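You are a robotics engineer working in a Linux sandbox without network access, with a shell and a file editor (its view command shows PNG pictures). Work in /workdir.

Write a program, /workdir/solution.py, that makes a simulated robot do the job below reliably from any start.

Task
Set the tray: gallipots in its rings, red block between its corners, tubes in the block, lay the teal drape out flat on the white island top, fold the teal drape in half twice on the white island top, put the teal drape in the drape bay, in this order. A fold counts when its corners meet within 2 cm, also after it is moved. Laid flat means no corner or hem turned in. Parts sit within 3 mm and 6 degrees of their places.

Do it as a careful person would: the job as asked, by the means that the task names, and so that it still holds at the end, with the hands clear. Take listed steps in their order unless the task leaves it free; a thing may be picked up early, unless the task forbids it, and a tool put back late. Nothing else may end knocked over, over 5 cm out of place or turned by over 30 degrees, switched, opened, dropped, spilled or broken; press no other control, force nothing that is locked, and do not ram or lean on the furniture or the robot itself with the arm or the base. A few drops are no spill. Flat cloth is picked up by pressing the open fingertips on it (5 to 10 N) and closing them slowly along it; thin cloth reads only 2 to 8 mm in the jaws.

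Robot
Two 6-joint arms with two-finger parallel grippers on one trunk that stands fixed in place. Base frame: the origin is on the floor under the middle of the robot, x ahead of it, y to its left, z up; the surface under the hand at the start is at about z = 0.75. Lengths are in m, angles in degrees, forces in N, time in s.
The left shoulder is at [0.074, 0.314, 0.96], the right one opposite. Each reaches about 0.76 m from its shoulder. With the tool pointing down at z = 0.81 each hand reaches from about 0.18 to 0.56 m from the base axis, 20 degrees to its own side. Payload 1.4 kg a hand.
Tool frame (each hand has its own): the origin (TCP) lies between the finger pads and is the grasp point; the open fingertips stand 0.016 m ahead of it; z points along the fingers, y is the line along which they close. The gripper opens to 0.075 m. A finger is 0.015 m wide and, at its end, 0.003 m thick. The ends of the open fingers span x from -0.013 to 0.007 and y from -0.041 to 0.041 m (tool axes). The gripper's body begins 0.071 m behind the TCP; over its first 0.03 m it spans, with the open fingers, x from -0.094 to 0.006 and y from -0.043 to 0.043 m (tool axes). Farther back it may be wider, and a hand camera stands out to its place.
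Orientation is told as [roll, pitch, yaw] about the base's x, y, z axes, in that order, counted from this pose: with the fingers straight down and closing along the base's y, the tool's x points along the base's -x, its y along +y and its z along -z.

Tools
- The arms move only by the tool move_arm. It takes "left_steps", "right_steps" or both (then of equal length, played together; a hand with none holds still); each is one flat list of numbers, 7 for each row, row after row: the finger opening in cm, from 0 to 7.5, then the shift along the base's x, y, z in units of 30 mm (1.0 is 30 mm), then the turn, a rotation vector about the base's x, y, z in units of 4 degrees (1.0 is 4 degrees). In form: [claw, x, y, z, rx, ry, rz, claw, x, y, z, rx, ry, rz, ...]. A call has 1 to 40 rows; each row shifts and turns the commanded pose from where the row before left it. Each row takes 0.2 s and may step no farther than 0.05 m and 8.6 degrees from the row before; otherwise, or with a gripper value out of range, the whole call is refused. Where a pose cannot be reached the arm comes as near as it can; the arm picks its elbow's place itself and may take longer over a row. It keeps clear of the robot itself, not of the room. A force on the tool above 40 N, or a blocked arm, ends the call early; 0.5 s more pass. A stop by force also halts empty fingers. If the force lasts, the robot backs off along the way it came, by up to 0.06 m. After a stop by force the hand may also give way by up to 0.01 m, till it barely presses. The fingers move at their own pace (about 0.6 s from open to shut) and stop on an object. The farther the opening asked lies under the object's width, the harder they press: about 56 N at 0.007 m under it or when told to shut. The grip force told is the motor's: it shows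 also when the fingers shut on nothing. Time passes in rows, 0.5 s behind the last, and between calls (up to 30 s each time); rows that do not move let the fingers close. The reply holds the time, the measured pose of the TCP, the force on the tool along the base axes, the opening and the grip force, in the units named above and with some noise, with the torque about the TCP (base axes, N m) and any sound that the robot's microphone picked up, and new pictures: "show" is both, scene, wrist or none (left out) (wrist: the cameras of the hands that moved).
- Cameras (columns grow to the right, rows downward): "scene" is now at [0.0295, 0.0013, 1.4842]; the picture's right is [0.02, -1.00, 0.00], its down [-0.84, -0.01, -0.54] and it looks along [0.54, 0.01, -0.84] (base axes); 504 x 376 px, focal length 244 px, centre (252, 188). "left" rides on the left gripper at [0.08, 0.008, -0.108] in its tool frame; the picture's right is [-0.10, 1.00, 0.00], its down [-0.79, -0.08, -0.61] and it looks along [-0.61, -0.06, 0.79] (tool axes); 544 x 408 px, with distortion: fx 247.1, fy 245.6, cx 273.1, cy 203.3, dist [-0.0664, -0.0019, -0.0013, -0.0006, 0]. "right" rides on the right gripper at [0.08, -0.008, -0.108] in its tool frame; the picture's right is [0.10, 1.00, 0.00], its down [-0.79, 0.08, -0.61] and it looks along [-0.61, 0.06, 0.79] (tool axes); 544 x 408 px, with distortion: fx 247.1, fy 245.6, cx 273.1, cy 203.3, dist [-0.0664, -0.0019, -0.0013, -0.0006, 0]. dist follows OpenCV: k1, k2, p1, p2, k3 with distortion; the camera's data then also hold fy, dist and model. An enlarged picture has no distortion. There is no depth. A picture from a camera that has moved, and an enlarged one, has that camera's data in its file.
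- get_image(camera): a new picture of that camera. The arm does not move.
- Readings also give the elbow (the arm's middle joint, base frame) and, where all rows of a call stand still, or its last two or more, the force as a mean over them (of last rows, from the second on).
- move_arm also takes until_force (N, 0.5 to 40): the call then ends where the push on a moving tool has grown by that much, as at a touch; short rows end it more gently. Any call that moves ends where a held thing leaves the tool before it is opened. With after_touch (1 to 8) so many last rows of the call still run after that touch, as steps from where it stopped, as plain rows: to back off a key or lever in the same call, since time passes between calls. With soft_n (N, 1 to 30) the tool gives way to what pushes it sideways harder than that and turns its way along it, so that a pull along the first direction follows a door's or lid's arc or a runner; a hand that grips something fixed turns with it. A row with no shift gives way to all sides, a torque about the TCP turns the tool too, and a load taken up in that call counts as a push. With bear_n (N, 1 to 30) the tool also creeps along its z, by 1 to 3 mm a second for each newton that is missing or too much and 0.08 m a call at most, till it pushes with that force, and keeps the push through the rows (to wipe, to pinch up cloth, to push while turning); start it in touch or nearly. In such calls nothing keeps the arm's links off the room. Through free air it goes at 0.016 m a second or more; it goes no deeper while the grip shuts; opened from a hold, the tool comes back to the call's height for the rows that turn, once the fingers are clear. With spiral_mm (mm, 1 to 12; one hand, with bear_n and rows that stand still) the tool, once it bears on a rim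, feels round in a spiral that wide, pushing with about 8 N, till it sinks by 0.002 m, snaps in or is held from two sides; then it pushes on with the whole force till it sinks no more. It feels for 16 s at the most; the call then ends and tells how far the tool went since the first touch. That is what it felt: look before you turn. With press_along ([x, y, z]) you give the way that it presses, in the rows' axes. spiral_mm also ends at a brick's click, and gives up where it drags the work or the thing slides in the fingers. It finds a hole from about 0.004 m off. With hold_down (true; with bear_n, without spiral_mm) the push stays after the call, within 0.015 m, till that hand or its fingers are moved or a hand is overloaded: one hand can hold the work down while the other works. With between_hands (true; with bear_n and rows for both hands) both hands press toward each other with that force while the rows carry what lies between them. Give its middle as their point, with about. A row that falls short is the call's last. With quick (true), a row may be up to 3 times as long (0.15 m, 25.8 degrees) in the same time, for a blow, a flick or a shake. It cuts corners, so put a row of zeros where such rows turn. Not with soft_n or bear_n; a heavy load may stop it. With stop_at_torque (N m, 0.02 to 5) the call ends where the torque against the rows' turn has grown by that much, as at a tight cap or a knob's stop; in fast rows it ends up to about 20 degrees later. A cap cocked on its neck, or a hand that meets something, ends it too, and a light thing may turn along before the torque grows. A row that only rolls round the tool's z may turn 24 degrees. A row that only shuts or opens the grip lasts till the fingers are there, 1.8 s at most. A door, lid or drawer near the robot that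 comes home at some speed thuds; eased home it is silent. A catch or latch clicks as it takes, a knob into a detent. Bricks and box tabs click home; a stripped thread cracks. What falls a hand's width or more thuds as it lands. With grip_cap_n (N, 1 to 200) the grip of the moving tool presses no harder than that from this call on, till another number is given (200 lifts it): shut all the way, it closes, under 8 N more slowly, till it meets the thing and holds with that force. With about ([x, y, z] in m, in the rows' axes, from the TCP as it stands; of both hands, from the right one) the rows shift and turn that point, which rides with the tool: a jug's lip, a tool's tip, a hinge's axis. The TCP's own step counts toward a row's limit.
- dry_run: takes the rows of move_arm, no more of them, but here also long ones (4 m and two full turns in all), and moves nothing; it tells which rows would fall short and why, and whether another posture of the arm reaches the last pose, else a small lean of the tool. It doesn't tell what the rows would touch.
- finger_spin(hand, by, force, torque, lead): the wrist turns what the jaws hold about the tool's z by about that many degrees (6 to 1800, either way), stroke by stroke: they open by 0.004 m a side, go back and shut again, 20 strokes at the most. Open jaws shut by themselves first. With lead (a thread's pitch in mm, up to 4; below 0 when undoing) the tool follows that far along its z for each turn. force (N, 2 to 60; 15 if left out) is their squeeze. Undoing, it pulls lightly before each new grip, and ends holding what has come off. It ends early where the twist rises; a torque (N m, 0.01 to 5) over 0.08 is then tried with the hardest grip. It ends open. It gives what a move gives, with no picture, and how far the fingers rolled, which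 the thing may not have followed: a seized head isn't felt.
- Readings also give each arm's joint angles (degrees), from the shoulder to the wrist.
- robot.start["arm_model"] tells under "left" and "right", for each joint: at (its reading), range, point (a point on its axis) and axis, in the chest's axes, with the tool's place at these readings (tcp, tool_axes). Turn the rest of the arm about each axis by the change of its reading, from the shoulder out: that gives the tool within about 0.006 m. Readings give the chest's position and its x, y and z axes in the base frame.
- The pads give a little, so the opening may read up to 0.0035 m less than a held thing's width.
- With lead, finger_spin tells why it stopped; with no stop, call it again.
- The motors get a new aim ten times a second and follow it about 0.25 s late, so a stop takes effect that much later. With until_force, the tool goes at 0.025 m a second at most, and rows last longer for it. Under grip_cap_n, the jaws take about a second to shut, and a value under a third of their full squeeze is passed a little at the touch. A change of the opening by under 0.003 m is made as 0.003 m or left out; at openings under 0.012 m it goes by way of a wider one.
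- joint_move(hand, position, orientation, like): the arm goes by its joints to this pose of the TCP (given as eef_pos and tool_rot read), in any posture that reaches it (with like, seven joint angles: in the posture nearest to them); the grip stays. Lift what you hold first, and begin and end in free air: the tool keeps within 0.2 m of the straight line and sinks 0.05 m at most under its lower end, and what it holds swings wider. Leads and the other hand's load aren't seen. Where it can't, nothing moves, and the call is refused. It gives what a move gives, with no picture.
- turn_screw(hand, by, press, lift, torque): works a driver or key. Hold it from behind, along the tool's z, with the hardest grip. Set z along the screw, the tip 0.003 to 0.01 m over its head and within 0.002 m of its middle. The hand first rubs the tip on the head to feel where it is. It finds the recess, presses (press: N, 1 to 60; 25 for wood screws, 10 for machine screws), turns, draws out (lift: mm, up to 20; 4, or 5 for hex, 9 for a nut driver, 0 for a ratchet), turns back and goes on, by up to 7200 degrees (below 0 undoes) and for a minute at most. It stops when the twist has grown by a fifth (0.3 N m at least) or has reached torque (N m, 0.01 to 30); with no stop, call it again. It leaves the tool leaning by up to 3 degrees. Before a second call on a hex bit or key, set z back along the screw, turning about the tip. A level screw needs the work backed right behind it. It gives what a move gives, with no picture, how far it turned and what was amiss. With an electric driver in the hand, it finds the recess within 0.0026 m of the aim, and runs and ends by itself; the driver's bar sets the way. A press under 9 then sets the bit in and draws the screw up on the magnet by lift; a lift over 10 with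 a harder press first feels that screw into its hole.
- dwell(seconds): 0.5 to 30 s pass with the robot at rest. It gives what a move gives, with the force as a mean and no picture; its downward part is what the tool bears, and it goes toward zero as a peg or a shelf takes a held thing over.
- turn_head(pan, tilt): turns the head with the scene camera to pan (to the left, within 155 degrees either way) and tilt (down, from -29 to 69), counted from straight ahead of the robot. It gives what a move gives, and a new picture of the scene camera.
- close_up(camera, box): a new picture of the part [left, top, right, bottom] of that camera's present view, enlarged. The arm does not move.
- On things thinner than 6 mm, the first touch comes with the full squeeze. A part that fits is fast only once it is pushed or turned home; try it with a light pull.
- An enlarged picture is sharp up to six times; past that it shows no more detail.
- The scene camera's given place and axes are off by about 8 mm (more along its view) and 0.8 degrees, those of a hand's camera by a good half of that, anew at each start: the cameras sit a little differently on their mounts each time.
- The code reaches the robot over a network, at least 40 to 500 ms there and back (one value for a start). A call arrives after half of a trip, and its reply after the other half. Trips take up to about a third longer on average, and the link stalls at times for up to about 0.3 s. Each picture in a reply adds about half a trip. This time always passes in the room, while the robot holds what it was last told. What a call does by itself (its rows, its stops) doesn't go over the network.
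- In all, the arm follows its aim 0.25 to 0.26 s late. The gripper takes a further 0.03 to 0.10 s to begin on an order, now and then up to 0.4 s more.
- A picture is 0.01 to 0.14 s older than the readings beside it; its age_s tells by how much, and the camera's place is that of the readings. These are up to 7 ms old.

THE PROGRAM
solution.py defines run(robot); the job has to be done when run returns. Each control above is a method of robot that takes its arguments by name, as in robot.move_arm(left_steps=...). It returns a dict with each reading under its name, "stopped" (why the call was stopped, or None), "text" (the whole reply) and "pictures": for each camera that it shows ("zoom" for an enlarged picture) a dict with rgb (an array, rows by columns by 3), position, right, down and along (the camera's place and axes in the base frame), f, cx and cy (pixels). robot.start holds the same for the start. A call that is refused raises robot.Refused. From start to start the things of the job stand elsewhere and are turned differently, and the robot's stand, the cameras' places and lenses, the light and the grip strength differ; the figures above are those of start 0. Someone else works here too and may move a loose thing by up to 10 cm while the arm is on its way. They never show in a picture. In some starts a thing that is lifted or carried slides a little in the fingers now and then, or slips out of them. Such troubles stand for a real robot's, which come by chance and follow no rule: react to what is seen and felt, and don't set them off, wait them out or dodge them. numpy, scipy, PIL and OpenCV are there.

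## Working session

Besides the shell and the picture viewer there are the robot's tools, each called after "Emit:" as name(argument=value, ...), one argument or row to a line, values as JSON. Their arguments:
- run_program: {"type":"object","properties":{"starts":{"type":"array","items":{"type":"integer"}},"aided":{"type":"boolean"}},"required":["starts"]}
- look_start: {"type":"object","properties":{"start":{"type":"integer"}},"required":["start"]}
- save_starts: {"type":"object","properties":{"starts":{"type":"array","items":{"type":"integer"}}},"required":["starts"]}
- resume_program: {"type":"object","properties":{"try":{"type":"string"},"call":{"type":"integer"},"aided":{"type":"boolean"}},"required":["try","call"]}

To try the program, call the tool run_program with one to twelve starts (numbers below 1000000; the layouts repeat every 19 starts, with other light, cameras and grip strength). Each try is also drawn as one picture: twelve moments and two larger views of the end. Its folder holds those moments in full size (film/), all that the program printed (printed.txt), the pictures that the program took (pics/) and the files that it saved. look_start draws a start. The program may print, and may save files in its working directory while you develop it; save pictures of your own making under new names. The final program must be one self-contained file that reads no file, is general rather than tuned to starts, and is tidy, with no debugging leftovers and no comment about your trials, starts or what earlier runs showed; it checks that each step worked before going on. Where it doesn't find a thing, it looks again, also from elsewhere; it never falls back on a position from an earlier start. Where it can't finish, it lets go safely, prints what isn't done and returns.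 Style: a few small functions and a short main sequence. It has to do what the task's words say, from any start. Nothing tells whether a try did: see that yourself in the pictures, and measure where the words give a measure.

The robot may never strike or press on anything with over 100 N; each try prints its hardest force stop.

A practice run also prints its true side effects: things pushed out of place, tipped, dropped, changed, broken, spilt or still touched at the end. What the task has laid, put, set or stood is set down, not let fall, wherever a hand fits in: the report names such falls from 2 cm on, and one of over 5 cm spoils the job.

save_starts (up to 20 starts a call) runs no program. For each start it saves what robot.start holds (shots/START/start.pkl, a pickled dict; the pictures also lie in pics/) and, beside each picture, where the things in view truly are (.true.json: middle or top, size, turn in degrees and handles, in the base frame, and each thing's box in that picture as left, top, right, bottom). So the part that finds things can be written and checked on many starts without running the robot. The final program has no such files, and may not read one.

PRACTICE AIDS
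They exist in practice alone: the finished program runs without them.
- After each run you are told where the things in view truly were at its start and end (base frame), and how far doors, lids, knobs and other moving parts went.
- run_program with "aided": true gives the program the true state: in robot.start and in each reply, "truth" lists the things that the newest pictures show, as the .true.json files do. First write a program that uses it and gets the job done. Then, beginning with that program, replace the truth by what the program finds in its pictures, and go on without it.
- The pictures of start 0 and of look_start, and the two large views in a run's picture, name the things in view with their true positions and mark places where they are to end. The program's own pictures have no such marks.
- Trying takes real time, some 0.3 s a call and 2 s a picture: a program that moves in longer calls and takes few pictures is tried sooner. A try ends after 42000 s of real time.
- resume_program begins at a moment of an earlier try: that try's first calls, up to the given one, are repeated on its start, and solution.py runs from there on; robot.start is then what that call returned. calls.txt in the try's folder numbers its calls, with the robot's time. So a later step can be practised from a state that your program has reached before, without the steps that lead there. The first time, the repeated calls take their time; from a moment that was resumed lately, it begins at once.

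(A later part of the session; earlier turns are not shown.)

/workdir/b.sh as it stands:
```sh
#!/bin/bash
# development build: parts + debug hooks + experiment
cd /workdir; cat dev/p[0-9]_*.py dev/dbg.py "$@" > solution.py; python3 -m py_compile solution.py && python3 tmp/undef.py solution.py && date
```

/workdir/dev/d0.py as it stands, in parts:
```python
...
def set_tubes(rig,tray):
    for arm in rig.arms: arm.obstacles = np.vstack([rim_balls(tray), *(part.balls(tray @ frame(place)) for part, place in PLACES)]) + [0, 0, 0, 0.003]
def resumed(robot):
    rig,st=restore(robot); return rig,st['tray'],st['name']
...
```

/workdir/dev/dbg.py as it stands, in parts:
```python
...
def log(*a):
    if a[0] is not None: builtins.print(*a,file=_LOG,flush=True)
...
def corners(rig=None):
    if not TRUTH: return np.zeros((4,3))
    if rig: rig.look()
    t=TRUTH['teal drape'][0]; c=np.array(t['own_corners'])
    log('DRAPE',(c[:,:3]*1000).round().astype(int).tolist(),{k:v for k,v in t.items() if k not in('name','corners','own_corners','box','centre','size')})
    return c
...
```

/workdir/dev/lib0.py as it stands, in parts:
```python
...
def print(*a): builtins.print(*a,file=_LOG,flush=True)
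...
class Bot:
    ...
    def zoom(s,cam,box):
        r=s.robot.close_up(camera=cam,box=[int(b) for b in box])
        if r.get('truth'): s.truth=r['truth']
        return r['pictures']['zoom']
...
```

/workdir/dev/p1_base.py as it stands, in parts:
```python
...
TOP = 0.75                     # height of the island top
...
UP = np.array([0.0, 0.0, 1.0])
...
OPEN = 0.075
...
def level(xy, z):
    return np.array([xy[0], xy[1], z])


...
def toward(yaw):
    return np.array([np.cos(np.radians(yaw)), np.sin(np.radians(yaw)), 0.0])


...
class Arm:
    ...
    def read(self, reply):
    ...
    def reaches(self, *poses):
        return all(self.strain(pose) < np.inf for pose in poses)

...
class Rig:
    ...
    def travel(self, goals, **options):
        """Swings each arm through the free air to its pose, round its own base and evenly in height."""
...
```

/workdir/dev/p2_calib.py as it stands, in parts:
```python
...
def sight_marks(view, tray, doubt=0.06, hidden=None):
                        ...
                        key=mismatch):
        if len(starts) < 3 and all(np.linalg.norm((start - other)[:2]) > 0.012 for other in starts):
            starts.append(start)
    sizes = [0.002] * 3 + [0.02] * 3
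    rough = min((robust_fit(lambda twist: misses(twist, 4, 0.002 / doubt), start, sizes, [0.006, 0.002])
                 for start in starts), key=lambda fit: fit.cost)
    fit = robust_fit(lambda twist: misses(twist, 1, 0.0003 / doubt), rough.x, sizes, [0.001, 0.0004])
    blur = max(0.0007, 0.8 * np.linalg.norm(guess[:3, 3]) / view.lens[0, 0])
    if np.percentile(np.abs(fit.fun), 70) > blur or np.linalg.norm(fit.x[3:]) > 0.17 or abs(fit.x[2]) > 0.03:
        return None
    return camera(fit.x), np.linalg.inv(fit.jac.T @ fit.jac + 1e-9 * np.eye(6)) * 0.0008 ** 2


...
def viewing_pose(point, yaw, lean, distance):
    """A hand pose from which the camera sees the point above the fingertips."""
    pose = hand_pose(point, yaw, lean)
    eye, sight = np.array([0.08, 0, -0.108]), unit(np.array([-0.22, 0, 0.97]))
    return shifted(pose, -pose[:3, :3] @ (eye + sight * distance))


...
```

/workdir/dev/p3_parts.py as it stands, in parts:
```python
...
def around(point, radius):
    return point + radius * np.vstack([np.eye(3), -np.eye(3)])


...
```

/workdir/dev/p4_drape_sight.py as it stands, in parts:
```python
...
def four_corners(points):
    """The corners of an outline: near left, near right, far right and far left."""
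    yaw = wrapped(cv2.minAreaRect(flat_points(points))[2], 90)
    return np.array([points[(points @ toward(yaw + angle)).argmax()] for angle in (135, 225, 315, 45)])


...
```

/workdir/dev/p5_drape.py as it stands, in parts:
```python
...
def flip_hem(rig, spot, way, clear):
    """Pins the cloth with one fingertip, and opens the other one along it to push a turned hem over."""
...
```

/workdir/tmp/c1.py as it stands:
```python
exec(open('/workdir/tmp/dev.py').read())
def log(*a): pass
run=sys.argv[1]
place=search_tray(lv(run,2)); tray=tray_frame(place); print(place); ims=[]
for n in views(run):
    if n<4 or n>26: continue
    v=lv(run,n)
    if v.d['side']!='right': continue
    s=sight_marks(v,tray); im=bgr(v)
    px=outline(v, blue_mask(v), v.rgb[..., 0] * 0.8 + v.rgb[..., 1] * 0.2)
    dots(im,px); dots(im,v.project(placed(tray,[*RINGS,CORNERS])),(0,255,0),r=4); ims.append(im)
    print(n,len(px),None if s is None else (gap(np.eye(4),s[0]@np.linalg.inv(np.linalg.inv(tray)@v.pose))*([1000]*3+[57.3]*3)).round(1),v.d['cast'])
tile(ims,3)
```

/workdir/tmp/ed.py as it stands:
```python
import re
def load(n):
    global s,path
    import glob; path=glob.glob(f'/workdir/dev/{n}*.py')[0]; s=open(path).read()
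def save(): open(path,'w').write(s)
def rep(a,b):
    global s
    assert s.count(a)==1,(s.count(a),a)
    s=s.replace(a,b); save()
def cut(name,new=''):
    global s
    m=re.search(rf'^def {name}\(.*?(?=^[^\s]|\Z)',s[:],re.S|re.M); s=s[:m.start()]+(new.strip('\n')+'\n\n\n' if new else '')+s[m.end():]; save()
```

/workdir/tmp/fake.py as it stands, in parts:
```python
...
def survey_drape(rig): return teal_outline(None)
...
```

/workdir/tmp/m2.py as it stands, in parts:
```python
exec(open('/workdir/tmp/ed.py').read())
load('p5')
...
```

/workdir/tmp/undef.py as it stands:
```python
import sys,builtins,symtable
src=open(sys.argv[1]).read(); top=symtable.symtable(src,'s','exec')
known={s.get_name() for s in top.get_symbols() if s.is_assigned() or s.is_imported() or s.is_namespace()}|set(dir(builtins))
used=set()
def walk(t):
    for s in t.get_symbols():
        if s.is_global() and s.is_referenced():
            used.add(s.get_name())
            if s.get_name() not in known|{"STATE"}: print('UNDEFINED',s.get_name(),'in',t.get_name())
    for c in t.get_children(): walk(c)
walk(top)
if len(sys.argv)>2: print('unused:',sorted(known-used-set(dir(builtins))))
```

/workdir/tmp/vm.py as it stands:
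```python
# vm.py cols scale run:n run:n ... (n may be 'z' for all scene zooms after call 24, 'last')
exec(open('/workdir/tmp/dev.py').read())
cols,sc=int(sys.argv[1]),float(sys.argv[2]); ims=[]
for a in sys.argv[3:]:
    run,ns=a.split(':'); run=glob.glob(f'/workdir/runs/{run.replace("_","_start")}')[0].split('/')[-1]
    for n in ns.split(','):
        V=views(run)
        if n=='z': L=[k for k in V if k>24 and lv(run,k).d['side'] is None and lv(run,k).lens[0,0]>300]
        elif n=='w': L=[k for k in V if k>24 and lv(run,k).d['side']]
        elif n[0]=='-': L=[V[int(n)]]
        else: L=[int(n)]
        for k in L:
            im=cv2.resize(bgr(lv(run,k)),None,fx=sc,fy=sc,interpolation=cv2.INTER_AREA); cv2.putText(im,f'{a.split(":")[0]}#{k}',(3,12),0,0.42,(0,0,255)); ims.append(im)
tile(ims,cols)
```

View /workdir/tmp/m.png

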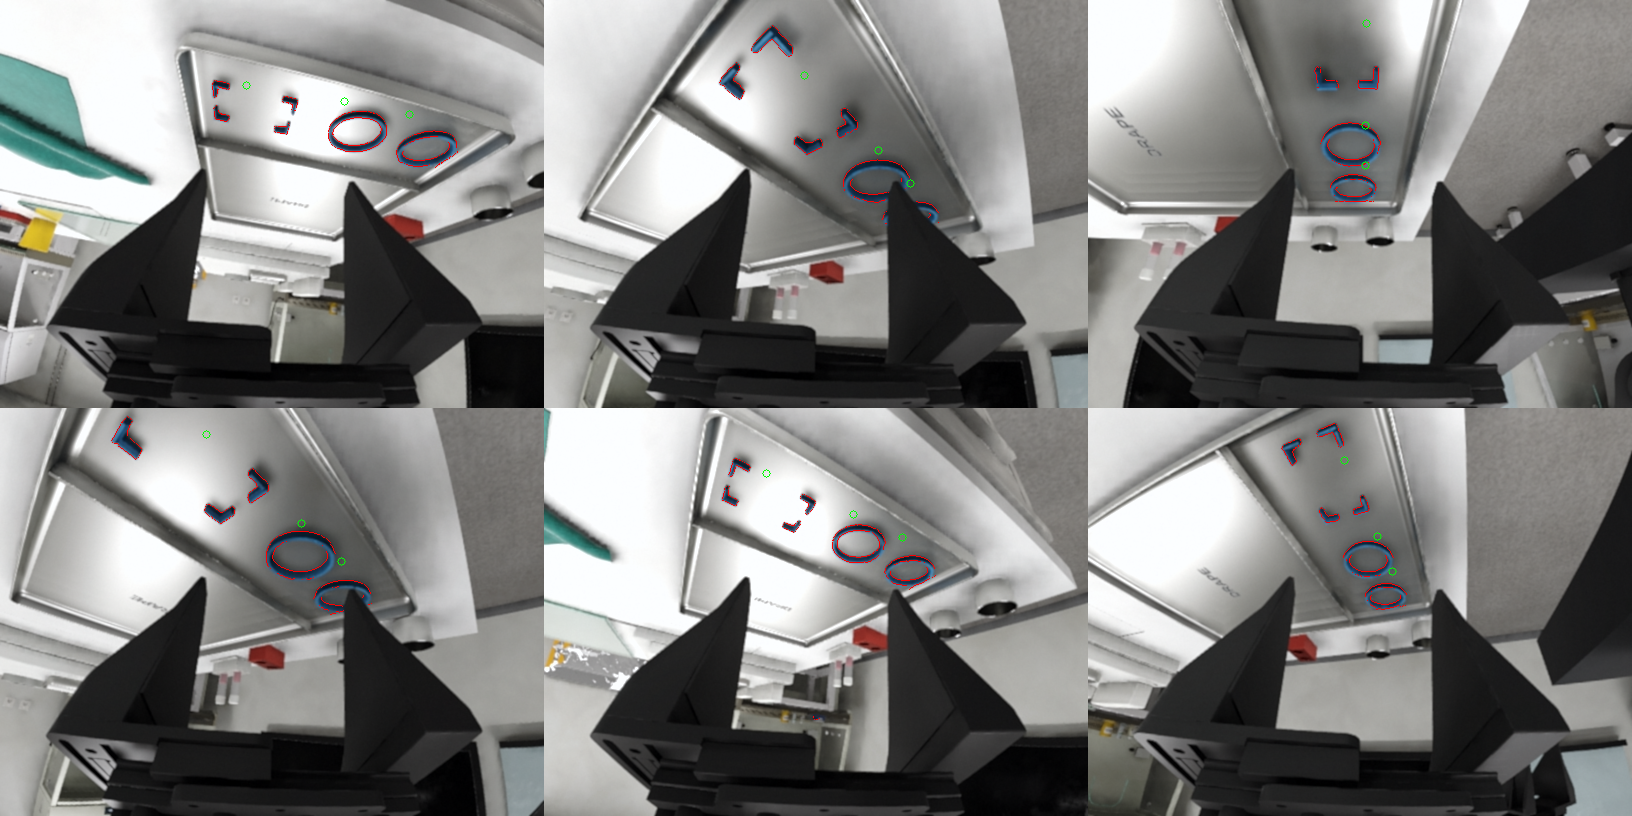

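```bash
cd /workdir && python3 - <<'PY'
exec(open('tmp/ed.py').read())
load('p2')
rep("np.linalg.norm(fit.x[3:]) > 0.17 or abs(fit.x[2]) > 0.03:","np.linalg.norm(fit.x[3:]) > 0.17 + doubt or abs(fit.x[2]) > 0.02 + doubt:")
PY
python3 tmp/c1.py 101_start60; grep -n -E "NOTE (key|trace|g )|PEEK|FAILED" runs/101_start63/log.txt | tail -32 | cut -c1-150
```

```text
[0.334 0.252 0.   ]
14 629 [ -0.6 -11.5 -30.3  -5.4   4.   -0.3] [1.0097 1.0027 0.9886]
16 498 [ -3.9   1.7 -29.8  -4.9   3.1   0.3] [1.0097 1.0027 0.9886]
18 446 None [1.0097 1.0027 0.9886]
20 550 [ -1.   -0.6 -30.2  -5.2   3.1   0.3] [1.0097 1.0027 0.9886]
22 578 [ -1.1  -7.8 -32.8  -5.2   3.5   0.3] [1.0097 1.0027 0.9886]
24 505 None [1.0097 1.0027 0.9886]
66:NOTE key blunt [0 0 0 0]
115:NOTE key lip 173
116:PEEK 83
118:NOTE key [[-58, -28, 34], [4, 8, 11]] max 72
124:PEEKL 88
132:PEEK 94
167:NOTE key gather l 0.0023 lean 30 [12.  9.]
173:PEEK 127
174:NOTE trace r (30, 54) [404, -294]
179:NOTE trace in [184, 33, 46] (36, 54)
182:PEEKE 133
185:PEEKC 135
187:NOTE key traced r 0.0025
189:PEEKW 137
202:NOTE g [[-8, 1, 14], [2, -2, -5]] max 16
206:PEEK 147
207:NOTE trace l (24, 54) [432, -117]
212:NOTE trace in [148, 21, 48] (36, 54)
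215:PEEKE 153
218:PEEKC 155
220:NOTE key traced l 0.0082
222:PEEKW 157
226:NOTE key missed
232:PEEK 163
233:NOTE trace l (24, 54) [431, -112]
238:NOTE trace in [159, 18, 48] (36, 54)
241:PEEKE 169
244:PEEKC 171
246:NOTE key traced l 0.0063
248:PEEKW 173
252:NOTE key missed
255:NOTE FAILED Slipped("the drape's corner could not be taken between the fingers") [('run', 1846), ('fold_again', 1772), ('fold_strip', 1781), ('tak
```

```bash
cd /workdir && python3 tmp/vm.py 4 0.8 101_63:83,94,147,153,155,157,163,169,171,173; sed -n 190,254p runs/101_start63/log.txt | grep -E "DRAPE|release" | cut -c1-130; sed -n 112,140p runs/101_start63/log.txt | grep -E "DRAPE|NOTE" | cut -c1-130
```

```text
DRAPE [[756, -314, 765], [418, -300, 776], [415, -296, 777], [764, -314, 751]] {'top_z': 0.813, 'lies_open': 0.47}
DRAPE [[732, -324, 765], [433, -298, 799], [431, -296, 804], [740, -325, 751]] {'top_z': 0.82, 'lies_open': 0.44}
NOTE release [([441, -120, 766], 'took', [10, 10], 'z', [0.32, -0.4, -0.86], 'y', [0.78, 0.63, -0.01])]
DRAPE [[732, -324, 765], [433, -299, 799], [431, -297, 804], [740, -325, 751]] {'top_z': 0.821, 'lies_open': 0.45}
DRAPE [[732, -324, 765], [437, -299, 807], [435, -298, 812], [740, -325, 751]] {'top_z': 0.827, 'lies_open': 0.44}
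DRAPE [[729, -313, 765], [438, -294, 816], [436, -293, 821], [737, -313, 751]] {'top_z': 0.836, 'lies_open': 0.44}
NOTE key lip 173
DRAPE [[473, 24, 785], [530, -296, 762], [526, -304, 751], [531, 52, 751]] {'top_z': 0.786, 'lies_open': 0.51}
NOTE key [[-58, -28, 34], [4, 8, 11]] max 72
NOTE size [  8.   4.  -1. -12.] 10
DRAPE [[544, 42, 766], [531, -296, 762], [526, -304, 751], [545, 54, 751]] {'top_z': 0.768, 'lies_open': 0.51}
NOTE fold_once [[-1, -12, 15], [5, 8, 11]] max 19
```

View /workdir/tmp/m.png

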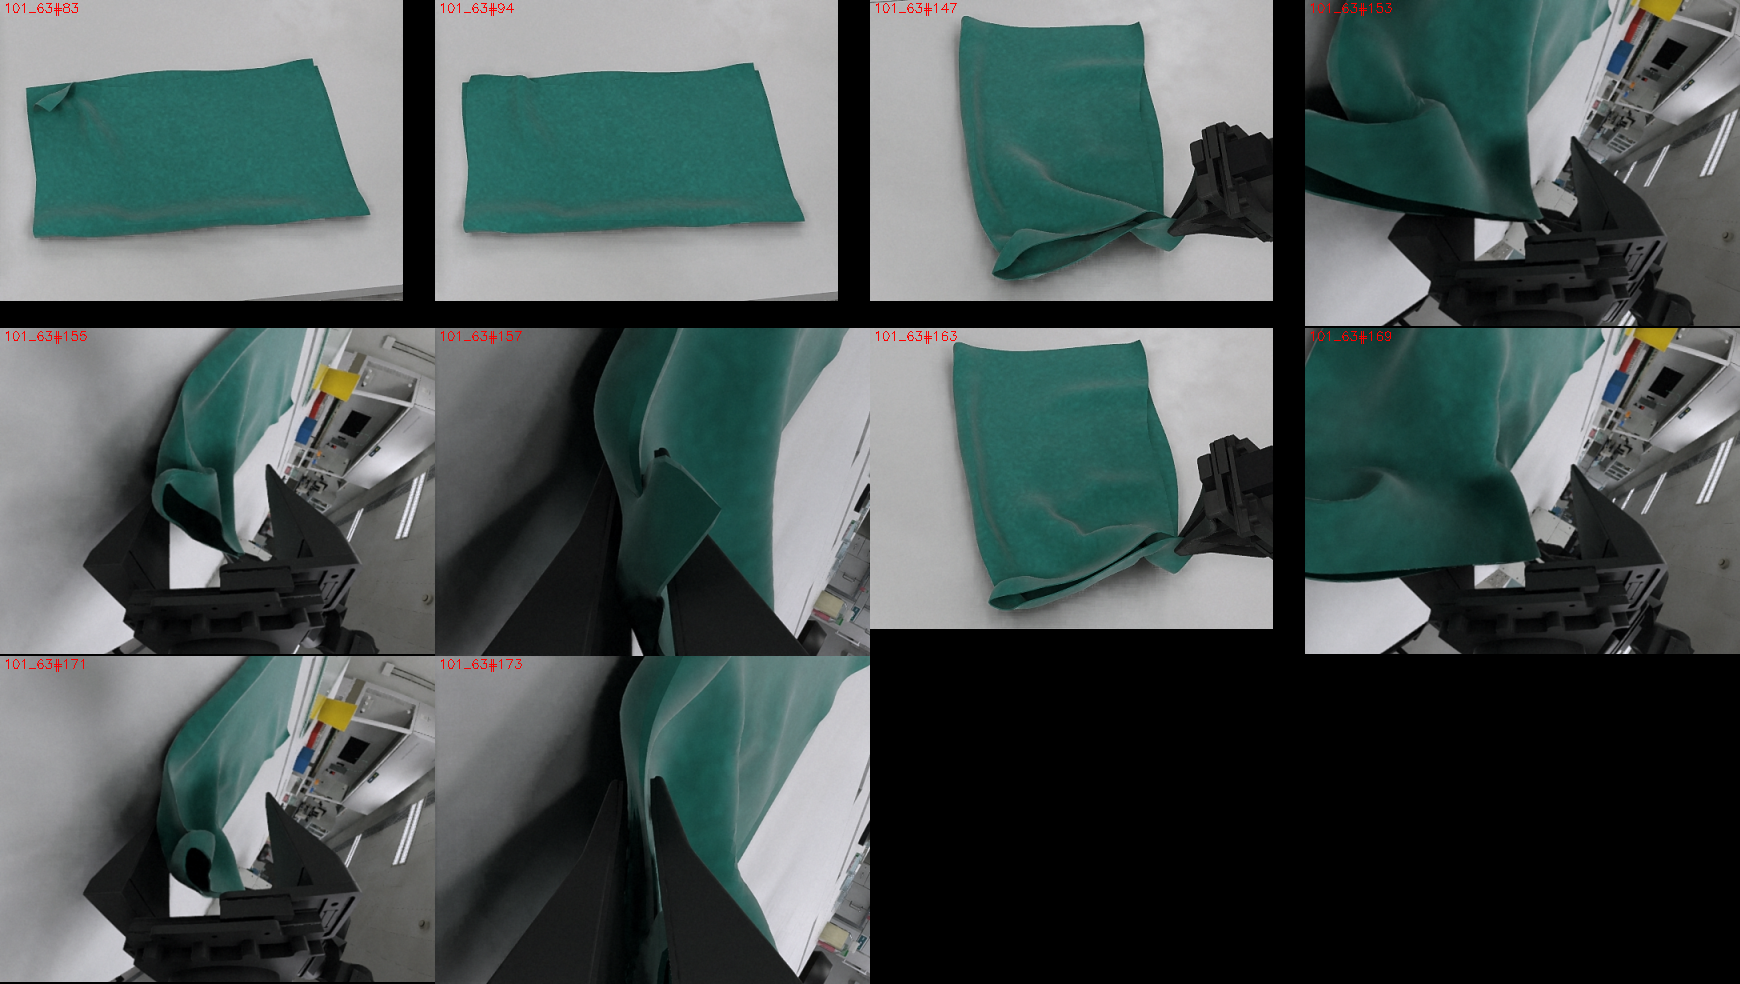

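```bash
cd /workdir && for d in runs/09[4-9]* runs/10*; do x=$(grep -E "key (traced|missed)" $d/log.txt | sed 's/NOTE key //; s/traced //; s/0\.00//' | tr '\n' ' '); [ -n "$x" ] && echo "${d#runs/} $x"; done > tmp/o.txt; wc -l tmp/o.txt; grep missed tmp/o.txt; sed -n 207,224p runs/101_start59/log.txt | cut -c1-230
```

```text
76 tmp/o.txt
099_start26 r 17 missed r 25 l 25 
101_start59 r 25 missed l 25 
101_start63 r 25 l 82 missed l 63 missed 
#155 move_arm t=293.8 | l n=5 at [ 0.4289 -0.1141  0.8758] err [0.6 2.1 1.9][-0.1  0.1 -0.8  1.1  0.2 -0.2] F[-0.9  1.2 -2.4] w=0.0498 g=0.1 
#156 move_arm t=299.8 | l n=27 at [0.1699 0.5325 0.9445] err [-0.2  2.4  4.1][ 0.4 -0.7 -0.4 -0.   1.   0. ] F[2.9 4.4 0.6] w=0.0498 g=0.1 
#157 get_image t=None {'camera': 'scene'} taken
DRAPE [[709, -331, 773], [407, -294, 808], [405, -292, 809], [710, -333, 751]] {'top_z': 0.825, 'lies_open': 0.46}
NOTE g [[-1, 2, 22], [2, -2, -1]] max 22
#158 move_arm t=300.8 | r n=1 at [ 0.4203 -0.2732  0.8042] err [ 1.9 -1.3 -0.5][-0.   0.1 -0.3 -0.2  0.3 -0. ] F[-0.6 -0.8 -2.1] w=0.0025 g=60.1 
#159 turn_head t=301.9 {'pan': -6, 'tilt': 58}
#160 close_up t=None {'camera': 'scene', 'box': [238, 137, 341, 214]}
PEEK 160
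NOTE trace l (24, 54) [396, -118]
#161 move_arm t=308.8 | l n=30 at [ 0.3786 -0.1163  0.8386] err [-1.1  2.8 -2.7][ 0.   0.   0.2  0.5  0.2 -0.3] F[ 0.4 -0.1  2.9] w=0.0748 g=0.1 
#162 move_arm t=309.9 | l n=2 at [ 0.3782 -0.1185  0.8022] err [-1.6  0.6 -1.2][-0.  -0.2  0.2  0.3 -0.4  0.6] F[-0.8  2.1  1.3] w=0.0748 g=0.1 
NOTE key obstacle l -0.004 163
#163 move_arm t=311.9 | l n=7 at [ 0.3782 -0.1186  0.7917] err [-1.6  0.4  0.4][ 0.1 -0.3  0.4 -0.1 -0.1 -0.2] F[-2.3  4.3  8.3] w=0.0745 g=0.1 
#164 get_image t=None {'camera': 'left'} taken
NOTE trace in [143, 42, 48] (36, 54)
#165 move_arm t=315.5 | l n=13 at [ 0.4066 -0.1964  0.7934] err [-45.2  11.   -3.4][ 4.  -4.9 11.  -5.2  3.8  1.9] F[-0.7  0.2  0.8] w=0.0748 g=0.1  stops so far: 1, the hardest at 40 N stopped in row 12 (left hand): the force on 
NOTE key missed
```

```bash
cd /workdir && grep -E "NOTE|PEEK|DRAPE" runs/101_start65/log.txt | cut -c1-140 | head -40; python3 tmp/vm.py 5 0.7 101_65:z
```

```text
NOTE key V 1
NOTE press left -0.0062 lean 12 off 0.0018 J3 58
NOTE press left -0.0005 lean 12 off -0.0002 J3 60
NOTE scoop left 0.0026 taken 0.0348 reach 0.0157
NOTE press right 0.0029 lean 0 off -0.002 J3 130
NOTE scoop right 0.0026 taken 0.033 reach 0.017
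DRAPE [[520, 7, 1171], [512, -341, 1172], [534, -343, 791], [500, 7, 788]] {'top_z': 1.182, 'lies_open': 0.08}
NOTE key hang [421, 422] C [22, -2, 41] D [-20, 0, 38]
PEEKH 41
DRAPE [[299, 12, 781], [299, -338, 785], [679, -346, 751], [683, 10, 751]] {'top_z': 0.795, 'lies_open': 0.94}
NOTE release [([304, -2, 779], 'took', [35, 16], 'z', [0.41, -0.01, -0.91], 'y', [0.91, 0.0, 0.41]), ([301, -326, 778], 'took', [33, 17], 'z
PEEK 52
DRAPE [[265, 9, 751], [303, -321, 771], [680, -345, 751], [682, 10, 751]] {'top_z': 0.771, 'lies_open': 0.99}
NOTE size [-22. -19.   0.   8.] 18
NOTE key smooth 1
PEEK 60
DRAPE [[269, -4, 751], [321, -332, 770], [701, -343, 751], [685, 14, 751]] {'top_z': 0.77, 'lies_open': 0.99}
NOTE size [-22. -19.   2.   6.] 17
NOTE key smooth -1
PEEK 68
DRAPE [[265, 2, 751], [303, -329, 769], [682, -353, 751], [682, 4, 751]] {'top_z': 0.769, 'lies_open': 0.99}
NOTE size [-21. -20.   2.   6.] 18
NOTE press left 0.0015 lean 0 off -0.0015 J3 90
NOTE key obstacle l -0.005 75
NOTE scoop left 0.003 taken 0.0335 reach 0.0135
NOTE press right -0.0004 lean 0 off -0.003 J3 138
NOTE scoop right 0.0017 taken 0.032 reach 0.0145
DRAPE [[520, 7, 1171], [493, -317, 1179], [490, -382, 825], [516, -29, 788]] {'top_z': 1.18, 'lies_open': 0.13}
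NOTE key hang [421, 429] C [-3, -65, 75] D [-4, -36, 38]
PEEKH 86
DRAPE [[299, 14, 777], [290, -315, 801], [635, -389, 751], [680, -35, 751]] {'top_z': 0.801, 'lies_open': 0.92}
NOTE release [([303, 3, 778], 'took', [34, 14], 'z', [0.42, 0.0, -0.91], 'y', [0.91, 0.01, 0.42]), ([300, -329, 779], 'took', [32, 15], 'z',
PEEK 97
DRAPE [[265, 15, 751], [265, -315, 773], [635, -390, 751], [680, -35, 751]] {'top_z': 0.773, 'lies_open': 0.98}
NOTE size [ -3. -47.   2.   7.] 16
NOTE key smooth 1
PEEK 105
DRAPE [[275, -19, 751], [309, -350, 766], [684, -386, 751], [689, -29, 751]] {'top_z': 0.768, 'lies_open': 0.99}
NOTE size [-23. -26.   3.   4.] 18
NOTE key smooth -1
```

View /workdir/tmp/m.png

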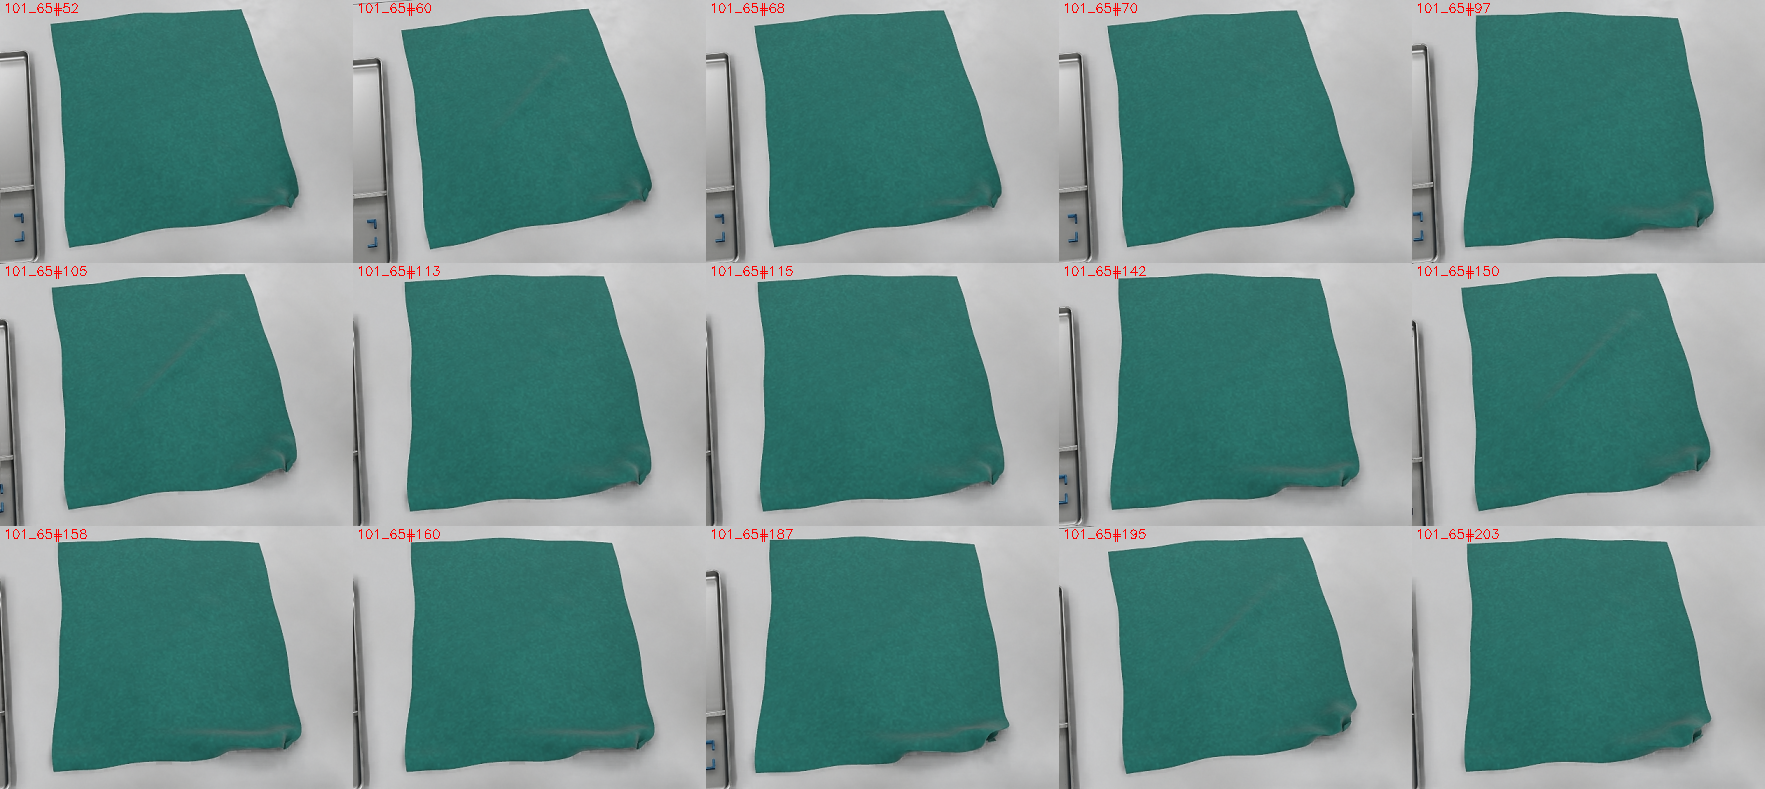

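```bash
cd /workdir && cat > tmp/k1.py <<'PY'
import glob,re,ast,numpy as np
n=0; R=[]
for d in sorted(glob.glob('/workdir/runs/[01]*')):
    try: L=open(d+'/log.txt').read().split('\n')
    except: continue
    h=[i for i,l in enumerate(L) if 'key hang' in l]
    if not h: continue
    try:
        i=h[0]; dr=lambda k:np.array(ast.literal_eval(L[k][6:L[k].index(']]')+2]))
        r=min(k for k in range(i,len(L)) if L[k].startswith('NOTE release')); p=min(k for k in range(r,len(L)) if L[k].startswith('DRAPE'))
        s=max(k for k in range(i) if L[k].startswith('NOTE scoop right')); pr=max(k for k in range(i) if L[k].startswith('NOTE press right'))
    except ValueError: continue
    n+=1; post=dr(p); pre=dr(r-1); rel=ast.literal_eval(L[r][13:])
    F=[l for l in L[i:r] if 'move_arm' in l][0]; F=re.findall(r'F\[(.*?)\]',F)
    row=(d.split('/')[-1].replace('start',''),post[1,2],post[0,2],L[s][17:],L[pr][25:],'span',dr(i-1)[0,1]-dr(i-1)[1,1],'dz',dr(i-1)[1,2]-dr(i-1)[2,2],'preBz',pre[1,2],re.findall(r'g=([\d.]+)',L[s-1]))
    R.append(row)
    if post[1,2]>756 or post[0,2]>756: print(*row)
print(n,R[0][0])
for row in R[-14:]: print(*row)
PY
python3 tmp/k1.py
```

```text
098_30 759 751 0.002 taken 0.0314 reach 0.0155 ean 0 off -0.0036 J3 128 span 347 dz 383 preBz 785 ['56.0']
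099_25 765 751 0.0032 taken 0.0313 reach 0.0159 ean 0 off -0.0037 J3 141 span 343 dz 382 preBz 783 ['10.6']
100_43 758 751 0.0023 taken 0.0322 reach 0.0141 ean 0 off -0.0028 J3 143 span 344 dz 372 preBz 783 ['58.0']
101_65 771 751 0.0026 taken 0.033 reach 0.017 ean 0 off -0.002 J3 130 span 348 dz 381 preBz 785 ['55.9']
84 094_0
100_52 751 751 0.002 taken 0.0319 reach 0.0169 ean 0 off -0.0031 J3 112 span 349 dz 383 preBz 786 ['51.7']
100_54 751 751 0.0023 taken 0.0339 reach 0.0151 ean 0 off -0.0011 J3 131 span 345 dz 367 preBz 781 ['59.7']
100_55 751 751 0.0024 taken 0.0346 reach 0.0138 lean 0 off -0.0004 J3 128 span 351 dz 366 preBz 781 ['52.2']
101_57 751 751 0.0022 taken 0.0347 reach 0.0112 ean 0 off -0.0003 J3 134 span 345 dz 363 preBz 781 ['56.2']
101_58 751 751 0.0029 taken 0.0331 reach 0.0156 ean 0 off -0.0019 J3 138 span 346 dz 379 preBz 781 ['9.2']
101_59 751 751 0.0028 taken 0.0327 reach 0.0166 lean 0 off -0.0023 J3 122 span 344 dz 368 preBz 781 ['17.6']
101_61 751 751 0.0028 taken 0.0341 reach 0.0171 ean 0 off -0.0009 J3 101 span 351 dz 379 preBz 781 ['8.4']
101_62 752 751 0.0023 taken 0.0314 reach 0.014 ean 0 off -0.0036 J3 143 span 347 dz 383 preBz 784 ['14.6']
101_63 751 751 0.003 taken 0.0326 reach 0.0138 ean 0 off -0.0024 J3 142 span 348 dz 374 preBz 779 ['5.3']
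101_64 751 751 0.0029 taken 0.033 reach 0.015 ean 0 off -0.002 J3 132 span 344 dz 368 preBz 776 ['8.6']
101_65 771 751 0.0026 taken 0.033 reach 0.017 ean 0 off -0.002 J3 130 span 348 dz 381 preBz 785 ['55.9']
101_66 751 751 0.0024 taken 0.034 reach 0.0194 ean 0 off -0.001 J3 63 span 342 dz 367 preBz 781 ['57.8']
101_67 751 751 0.0029 taken 0.0326 reach 0.0162 ean 0 off -0.0024 J3 81 span 349 dz 369 preBz 777 ['9.1']
101_68 751 751 0.0023 taken 0.0348 reach 0.0147 ean 0 off -0.0002 J3 127 span 349 dz 368 preBz 778 ['56.2']
```

```bash
cd /workdir && cat >> tmp/k1.py <<'PY'
print('----')
T=np.array([[float(r[3].split()[2])*1000,float(r[3].split()[4])*1000,r[8],r[1],float(r[3].split()[0])*1000] for r in R])
for a,b in ((29,32),(32,33.1),(33.1,34),(34,35),(35,40)):
    m=(T[:,0]>=a)&(T[:,0]<b); print('taken',a,b,m.sum(),'dz',np.sort(T[m,2]).astype(int).tolist(),(T[m,3]>756).sum())
for a,b in ((8,13),(13,15),(15,17),(17,25)):
    m=(T[:,1]>=a)&(T[:,1]<b); print('reach',a,b,m.sum(),'dz',np.sort(T[m,2]).astype(int).tolist(),(T[m,3]>756).sum())
PY
python3 tmp/k1.py | sed -n '/----/,$p'; grep -n "^#" runs/101_start65/log.txt | sed -n '28,50p' | cut -c1-60
```

```text
----
taken 29 32 12 dz [366, 367, 367, 367, 370, 380, 382, 382, 383, 383, 383, 384] 2
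taken 32 33.1 32 dz [365, 366, 366, 367, 367, 367, 367, 367, 367, 368, 368, 368, 368, 368, 368, 369, 369, 369, 369, 369, 371, 372, 374, 375, 379, 380, 380, 381, 381, 382, 383, 383] 2
taken 33.1 34 20 dz [366, 367, 367, 367, 367, 367, 367, 367, 367, 369, 369, 369, 371, 371, 371, 376, 379, 379, 380, 382] 0
taken 34 35 16 dz [363, 366, 366, 367, 367, 367, 367, 367, 368, 369, 375, 377, 379, 380, 380, 380] 0
taken 35 40 4 dz [367, 368, 379, 380] 0
reach 8 13 3 dz [363, 367, 380] 0
reach 13 15 29 dz [365, 366, 366, 367, 367, 367, 367, 367, 367, 367, 368, 368, 368, 368, 369, 369, 369, 369, 370, 371, 371, 372, 374, 375, 379, 380, 380, 382, 383] 1
reach 15 17 37 dz [366, 366, 366, 367, 367, 367, 367, 367, 367, 367, 367, 367, 367, 368, 368, 368, 368, 369, 369, 369, 369, 371, 375, 376, 377, 379, 379, 380, 380, 380, 381, 382, 382, 383, 383, 383, 384] 2
reach 17 25 15 dz [366, 367, 367, 367, 367, 367, 369, 371, 379, 379, 380, 380, 381, 382, 383] 1
31:#28 move_arm t=66.1 | l n=2 at [ 0.338  -0.1104  0.7693] 
32:#29 move_arm t=68.4 | l n=7 at [ 0.3382 -0.1147  0.7647] 
34:#30 move_arm t=71.1 | l n=7 at [ 0.3501 -0.1152  0.7644] 
35:#31 move_arm t=72.5 | l n=3 at [ 0.3558 -0.1142  0.7725] 
37:#32 move_arm t=75.6 | r n=11 at [ 0.3023 -0.4307  0.8361]
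38:#33 get_image t=None {'camera': 'right'} taken
39:#34 move_arm t=77.6 | r n=3 at [ 0.2966 -0.4308  0.7781] 
40:#35 move_arm t=79.8 | r n=7 at [ 0.2943 -0.4287  0.7616] 
42:#36 move_arm t=82.6 | r n=7 at [ 0.306  -0.429   0.7651] 
43:#37 move_arm t=83.8 | r n=2 at [ 0.3113 -0.428   0.7776] 
45:#38 move_arm t=90.2 | l n=26 at [ 0.4636 -0.1337  1.1679]
46:#39 move_arm t=92.9 | l n=9 at [ 0.5106 -0.0017  1.177 ] 
47:#40 dwell t=95.3 {'seconds': 1.5}
48:#41 get_image t=None {'camera': 'scene'} taken
52:#42 move_arm t=101.4 | l n=23 at [ 0.3261 -0.0025  0.8318
53:#43 move_arm t=103.1 | l n=4 at [ 0.297  -0.0029  0.7914]
54:#44 move_arm t=104.4 | l n=1 at [ 0.2966 -0.0015  0.793 ]
55:#45 move_arm t=105.4 | l n=1 at [ 0.2972 -0.0017  0.7941]
56:#46 get_image t=None {'camera': 'scene'} taken
59:#47 move_arm t=108.0 | l n=3 at [0.2986 0.0006 0.7944] er
60:#48 move_arm t=109.8 | l n=5 at [0.2965 0.0027 0.8741] er
61:#49 move_arm t=113.1 | r n=12 at [ 0.1692 -0.5312  0.9376
62:#50 move_arm t=119.2 | l n=26 at [0.1688 0.5289 0.9409] e
```

```bash
cd /workdir && cat > r.sh <<'SH'
#!/bin/bash
# resume build: r.sh 065_2:fold1,065_0:46 files...
cd /workdir; python3 - "$1" <<'PY'
import sys,base64,pickle,re,glob,numpy as np
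L=[]
for item in sys.argv[1].split(','):
    r,d=item.split(':'); r=r.replace('_','_start')
    if d.isdigit():
        v=pickle.load(open(f'runs/{r}/view_{int(d):03d}.pkl','rb')); casts={}
        for f in sorted(glob.glob(f'runs/{r}/view_*.pkl')):
            w=pickle.load(open(f,'rb')); casts[w['side'] or 'scene']=w['cast']
            if len(casts)==3: break
        o=v['state'][0]['obstacles']; x=o[72,:3]-o[0,:3]; x/=np.linalg.norm(x); T=np.eye(4); T[:3,:3]=np.c_[x,np.cross([0,0,1],x),[0,0,1]]; T[:3,3]=o[0,:3]-T[:3,:3]@[-0.057,0.13,0.010]
        st=dict(arms=v['state'],head=v['head'],casts=casts,n=int(d),tray=T)
    else: st=pickle.load(open(f'runs/{r}/{d}.pkl','rb'))
    st['name']=d; st['run']=r
    m=re.search(rf"^{st['n']} ([0-9.]+)",open(f'runs/{r}/calls.txt').read(),re.M); st['time']=float(m.group(1)) if m else 0
    L.append(base64.b64encode(pickle.dumps(st))); print(r,d,'call',st['n'],st['time'])
open('tmp/state.py','w').write(f'STATE={L!r}\n')
PY
shift; ./b.sh tmp/state.py "$@"
SH
sed -n 44,53p runs/101_start65/calls.txt | cut -c1-80
cat > dev/e44.py <<'PY'
def inspect(rig,c,yaws=(0,60)):
    for yaw in yaws:
        p=next(p for p in (viewing_pose(level(c,TOP+0.01),yaw,lean,0.17) for lean in (20,10,0,-10,-20,30,40)) if rig.right.reaches(p))
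        rig.right.opening=OPEN; rig.travel({rig.right:p}); log('PEEK',rig.zoom(around(level(c,TOP+0.01),0.045),rig.right).n); corners()
@guarded
def run(robot):
    rig,tray,name=resumed(robot)
    for ang,back,side in ((180,0.055,0.012),(225,0.06,0),(270,0.055,-0.012)):
        c=four_corners(survey_drape(rig))[1]; inspect(rig,c+[0.012,0.012,0],(-20,60))
        way=toward(ang)
        flip_hem(rig,c-way*back+np.cross(way,UP)*side,way,0.0005)
    c=four_corners(survey_drape(rig))[1]; inspect(rig,c+[0.012,0.012,0],(-20,60))
PY
./r.sh 101_65:52 dev/d0.py dev/e44.py
```

```text
44 104.4 s move_arm
45 105.4 s move_arm
46 105.7 s get_image
47 108.0 s move_arm
48 109.8 s move_arm
49 113.1 s move_arm
50 119.2 s move_arm
51 120.5 s turn_head
52 121.0 s close_up
53 125.4 s move_arm
101_start65 52 call 52 121.0
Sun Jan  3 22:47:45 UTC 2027
```

Emit:
resume_program(
  try="101_start65",
  call=52,
  aided=true,
)

```text
start 65: the program ran to its end; ended at 160 s after 22 calls; force stops 0; side effects: none; picture: runs/102_start65/film.png
truly, at the start (base frame, m): steel gallipot middle [0.248, 0.361, 0.765], turned -91.0 degrees; steel gallipot middle [0.371, 0.371, 0.765], turned -70.0 degrees; red tube block middle [0.494, 0.393, 0.764], turned -120.0 degrees; flushing tube middle [0.58, 0.377, 0.794], turned -67.0 degrees; flushing tube middle [0.621, 0.395, 0.794], turned -67.0 degrees; teal drape middle [0.418, -0.247, 0.756], its own corners [[0.322, -0.099, 0.751], [0.283, -0.45, 0.751], [0.492, -0.375, 0.751], [0.533, -0.041, 0.751]], 48% lying open; white island top top [0.475, -0.165, 0.75], turned -90.0 degrees; drape bay top [0.486, 0.18, 0.754], turned -90.0 degrees; transfer tray middle [0.428, 0.18, 0.76], turned -90.0 degrees; island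 labels drawer middle [0.36, 0.115, 0.617], slid to 0.0 (shut 0.0, open 0.361); white tube stand middle [0.6, 0.386, 0.763], turned -67.0 degrees
truly, at the end (base frame, m): steel gallipot middle [0.248, 0.361, 0.765], turned -91.0 degrees; steel gallipot middle [0.371, 0.371, 0.765], turned -70.0 degrees; red tube block middle [0.494, 0.393, 0.764], turned -120.0 degrees; flushing tube middle [0.58, 0.377, 0.794], turned -67.0 degrees; flushing tube middle [0.621, 0.395, 0.794], turned -67.0 degrees; teal drape middle [0.452, -0.182, 0.751], its own corners [[0.254, 0.014, 0.751], [0.264, -0.317, 0.77], [0.639, -0.374, 0.751], [0.67, -0.018, 0.751]], 99% lying open; white island top top [0.475, -0.165, 0.75], turned -90.0 degrees; drape bay top [0.486, 0.18, 0.754], turned -90.0 degrees; island denuding drawer middle [0.36, -0.495, 0.617], slid to 0.0 (shut 0.0, open 0.361)
truly, parts that move: island labels drawer slides from 0 (shut) to 361 (open) mm: 0 at the start, 0 to 0 on the way, 0 at the end; island denuding drawer slides from 0 (shut) to 361 (open) mm: 0 at the start, 0 to 0 on the way, 0 at the end; yellow carry incubator lid turns from 0 (shut) to 95 (open) degrees: -0 at the start, -0 to -0 on the way, -0 at the end; island tissue drawer slides from 0 (shut) to 361 (open) mm: 0 at the start, 0 to 0 on the way, 0 at the end; island blocks drawer slides from 0 (shut) to 361 (open) mm: 0 at the start, 0 to 0 on the way, 0 at the end
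```

```bash
cd /workdir; grep -E "NOTE|PEEK|DRAPE" runs/102_start65/log.txt | cut -c1-170; python3 tmp/vm.py 2 1 102_65:$(grep -E "^PEEK" runs/102_start65/log.txt | awk '{print $2}' | paste -sd,)
```

```text
PEEK 59
DRAPE [[265, 9, 751], [303, -321, 771], [680, -345, 751], [682, 10, 751]] {'top_z': 0.771, 'lies_open': 0.99}
PEEK 61
DRAPE [[265, 9, 751], [303, -321, 771], [680, -345, 751], [682, 10, 751]] {'top_z': 0.771, 'lies_open': 0.99}
PEEKL 66
PEEK 72
DRAPE [[254, 14, 751], [264, -317, 770], [639, -374, 751], [670, -18, 751]] {'top_z': 0.77, 'lies_open': 0.99}
PEEK 74
DRAPE [[254, 14, 751], [264, -317, 770], [639, -374, 751], [670, -18, 751]] {'top_z': 0.77, 'lies_open': 0.99}
NOTE FAILED Failed("the drape is out of the right arm's reach") [('run', 1950), ('run', 1999), ('flip_hem', 1692), ('ease', 1330)]
```

View /workdir/tmp/m.png

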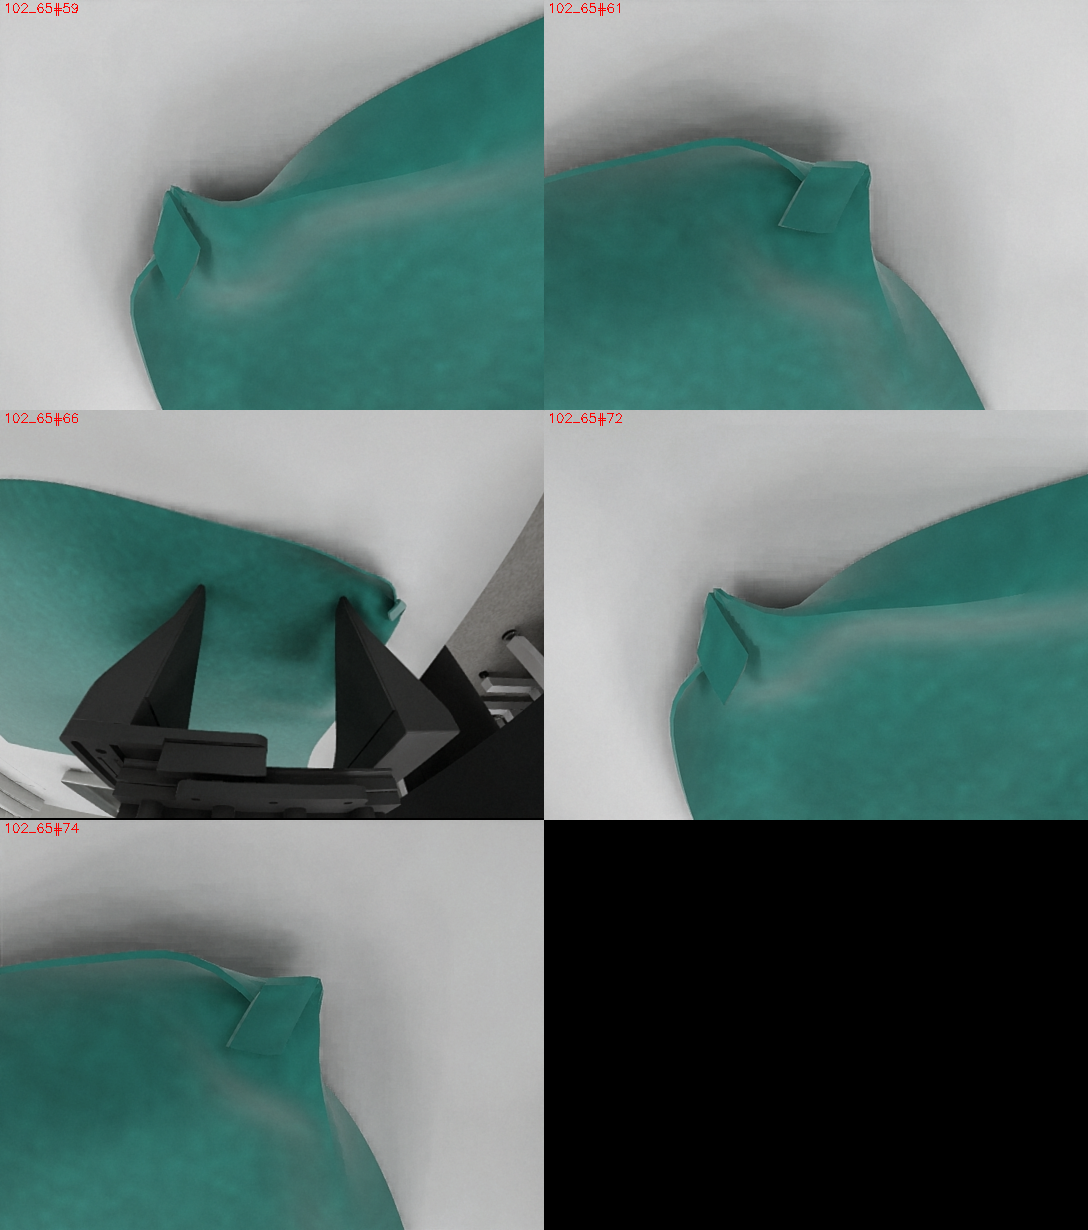

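```bash
cd /workdir && cat > tmp/k2.py <<'PY'
import glob,re,ast,sys,numpy as np
for d in sorted(sum((glob.glob(f'/workdir/runs/{a}*') for a in sys.argv[1:]),[])):
    try: L=open(d+'/log.txt').read().split('\n')
    except: continue
    h=[i for i,l in enumerate(L) if 'key hang' in l]
    if not h: continue
    try:
        i=h[0]; dr=lambda k:np.array(ast.literal_eval(L[k][6:L[k].index(']]')+2]))
        r=min(k for k in range(i,len(L)) if L[k].startswith('NOTE release')); p=min(k for k in range(r,len(L)) if L[k].startswith('DRAPE'))
        s=[L[max(k for k in range(i) if L[k].startswith('NOTE scoop '+w))].split() for w in ('left','right')]
    except ValueError: continue
    post=dr(p); pre=dr(r-1); rel=ast.literal_eval(L[r][13:]); H=dr(i-1)
    print(d.split('/')[-1].replace('start',''),*[f"| w{float(s[k][3])*1e4:.0f} {rel[k][2]} dz {H[k,2]-H[3-k,2]} z{H[k,2]-750} low{H[3-k,2]-750} pre {pre[3-k,0]-pre[k,0]} z{pre[k,2]-rel[k][0][2]} post {post[3-k,0]-post[k,0]} {post[k,2]}" for k in (0,1)])
PY
python3 tmp/k2.py 098_start30 099_start25 100_start43 101
```

```text
098_30 | w28 [33, 17] dz 382 z420 low38 pre 384 z-1 post 418 751 | w20 [31, 15] dz 383 z420 low37 pre 380 z6 post 411 759
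099_25 | w29 [34, 15] dz 374 z417 low43 pre 382 z-2 post 417 751 | w32 [31, 16] dz 382 z423 low41 pre 382 z5 post 378 765
100_43 | w22 [33, 17] dz 366 z426 low60 pre 380 z0 post 415 751 | w23 [32, 14] dz 372 z421 low49 pre 378 z5 post 379 758
101_57 | w27 [36, 15] dz 383 z420 low37 pre 385 z3 post 418 751 | w22 [35, 11] dz 363 z426 low63 pre 375 z4 post 411 751
101_58 | w23 [36, 21] dz 382 z412 low30 pre 384 z0 post 417 751 | w29 [33, 16] dz 379 z419 low40 pre 379 z3 post 414 751
101_59 | w28 [33, 14] dz 383 z423 low40 pre 381 z2 post 417 751 | w28 [33, 17] dz 368 z421 low53 pre 377 z2 post 414 751
101_61 | w22 [34, 15] dz 367 z426 low59 pre 381 z4 post 415 751 | w28 [34, 17] dz 379 z425 low46 pre 379 z4 post 414 751
101_62 | w27 [34, 19] dz 383 z423 low40 pre 384 z-1 post 418 751 | w23 [31, 14] dz 383 z425 low42 pre 382 z8 post 412 752
101_63 | w29 [34, 17] dz 382 z420 low38 pre 383 z-1 post 417 751 | w30 [33, 14] dz 374 z424 low50 pre 381 z1 post 415 751
101_64 | w29 [33, 15] dz 383 z422 low39 pre 383 z0 post 417 751 | w29 [33, 15] dz 368 z417 low49 pre 379 z-2 post 414 751
101_65 | w26 [35, 16] dz 383 z421 low38 pre 384 z2 post 417 751 | w26 [33, 17] dz 381 z422 low41 pre 380 z7 post 377 771
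101_66 | w26 [36, 20] dz 383 z423 low40 pre 381 z13 post 413 751 | w24 [34, 19] dz 367 z423 low56 pre 374 z2 post 412 751
101_67 | w26 [34, 18] dz 384 z426 low42 pre 388 z6 post 417 751 | w29 [33, 16] dz 369 z420 low51 pre 380 z-2 post 414 751
101_68 | w23 [32, 17] dz 372 z420 low48 pre 382 z-2 post 416 751 | w23 [35, 15] dz 368 z418 low50 pre 380 z1 post 415 751
```

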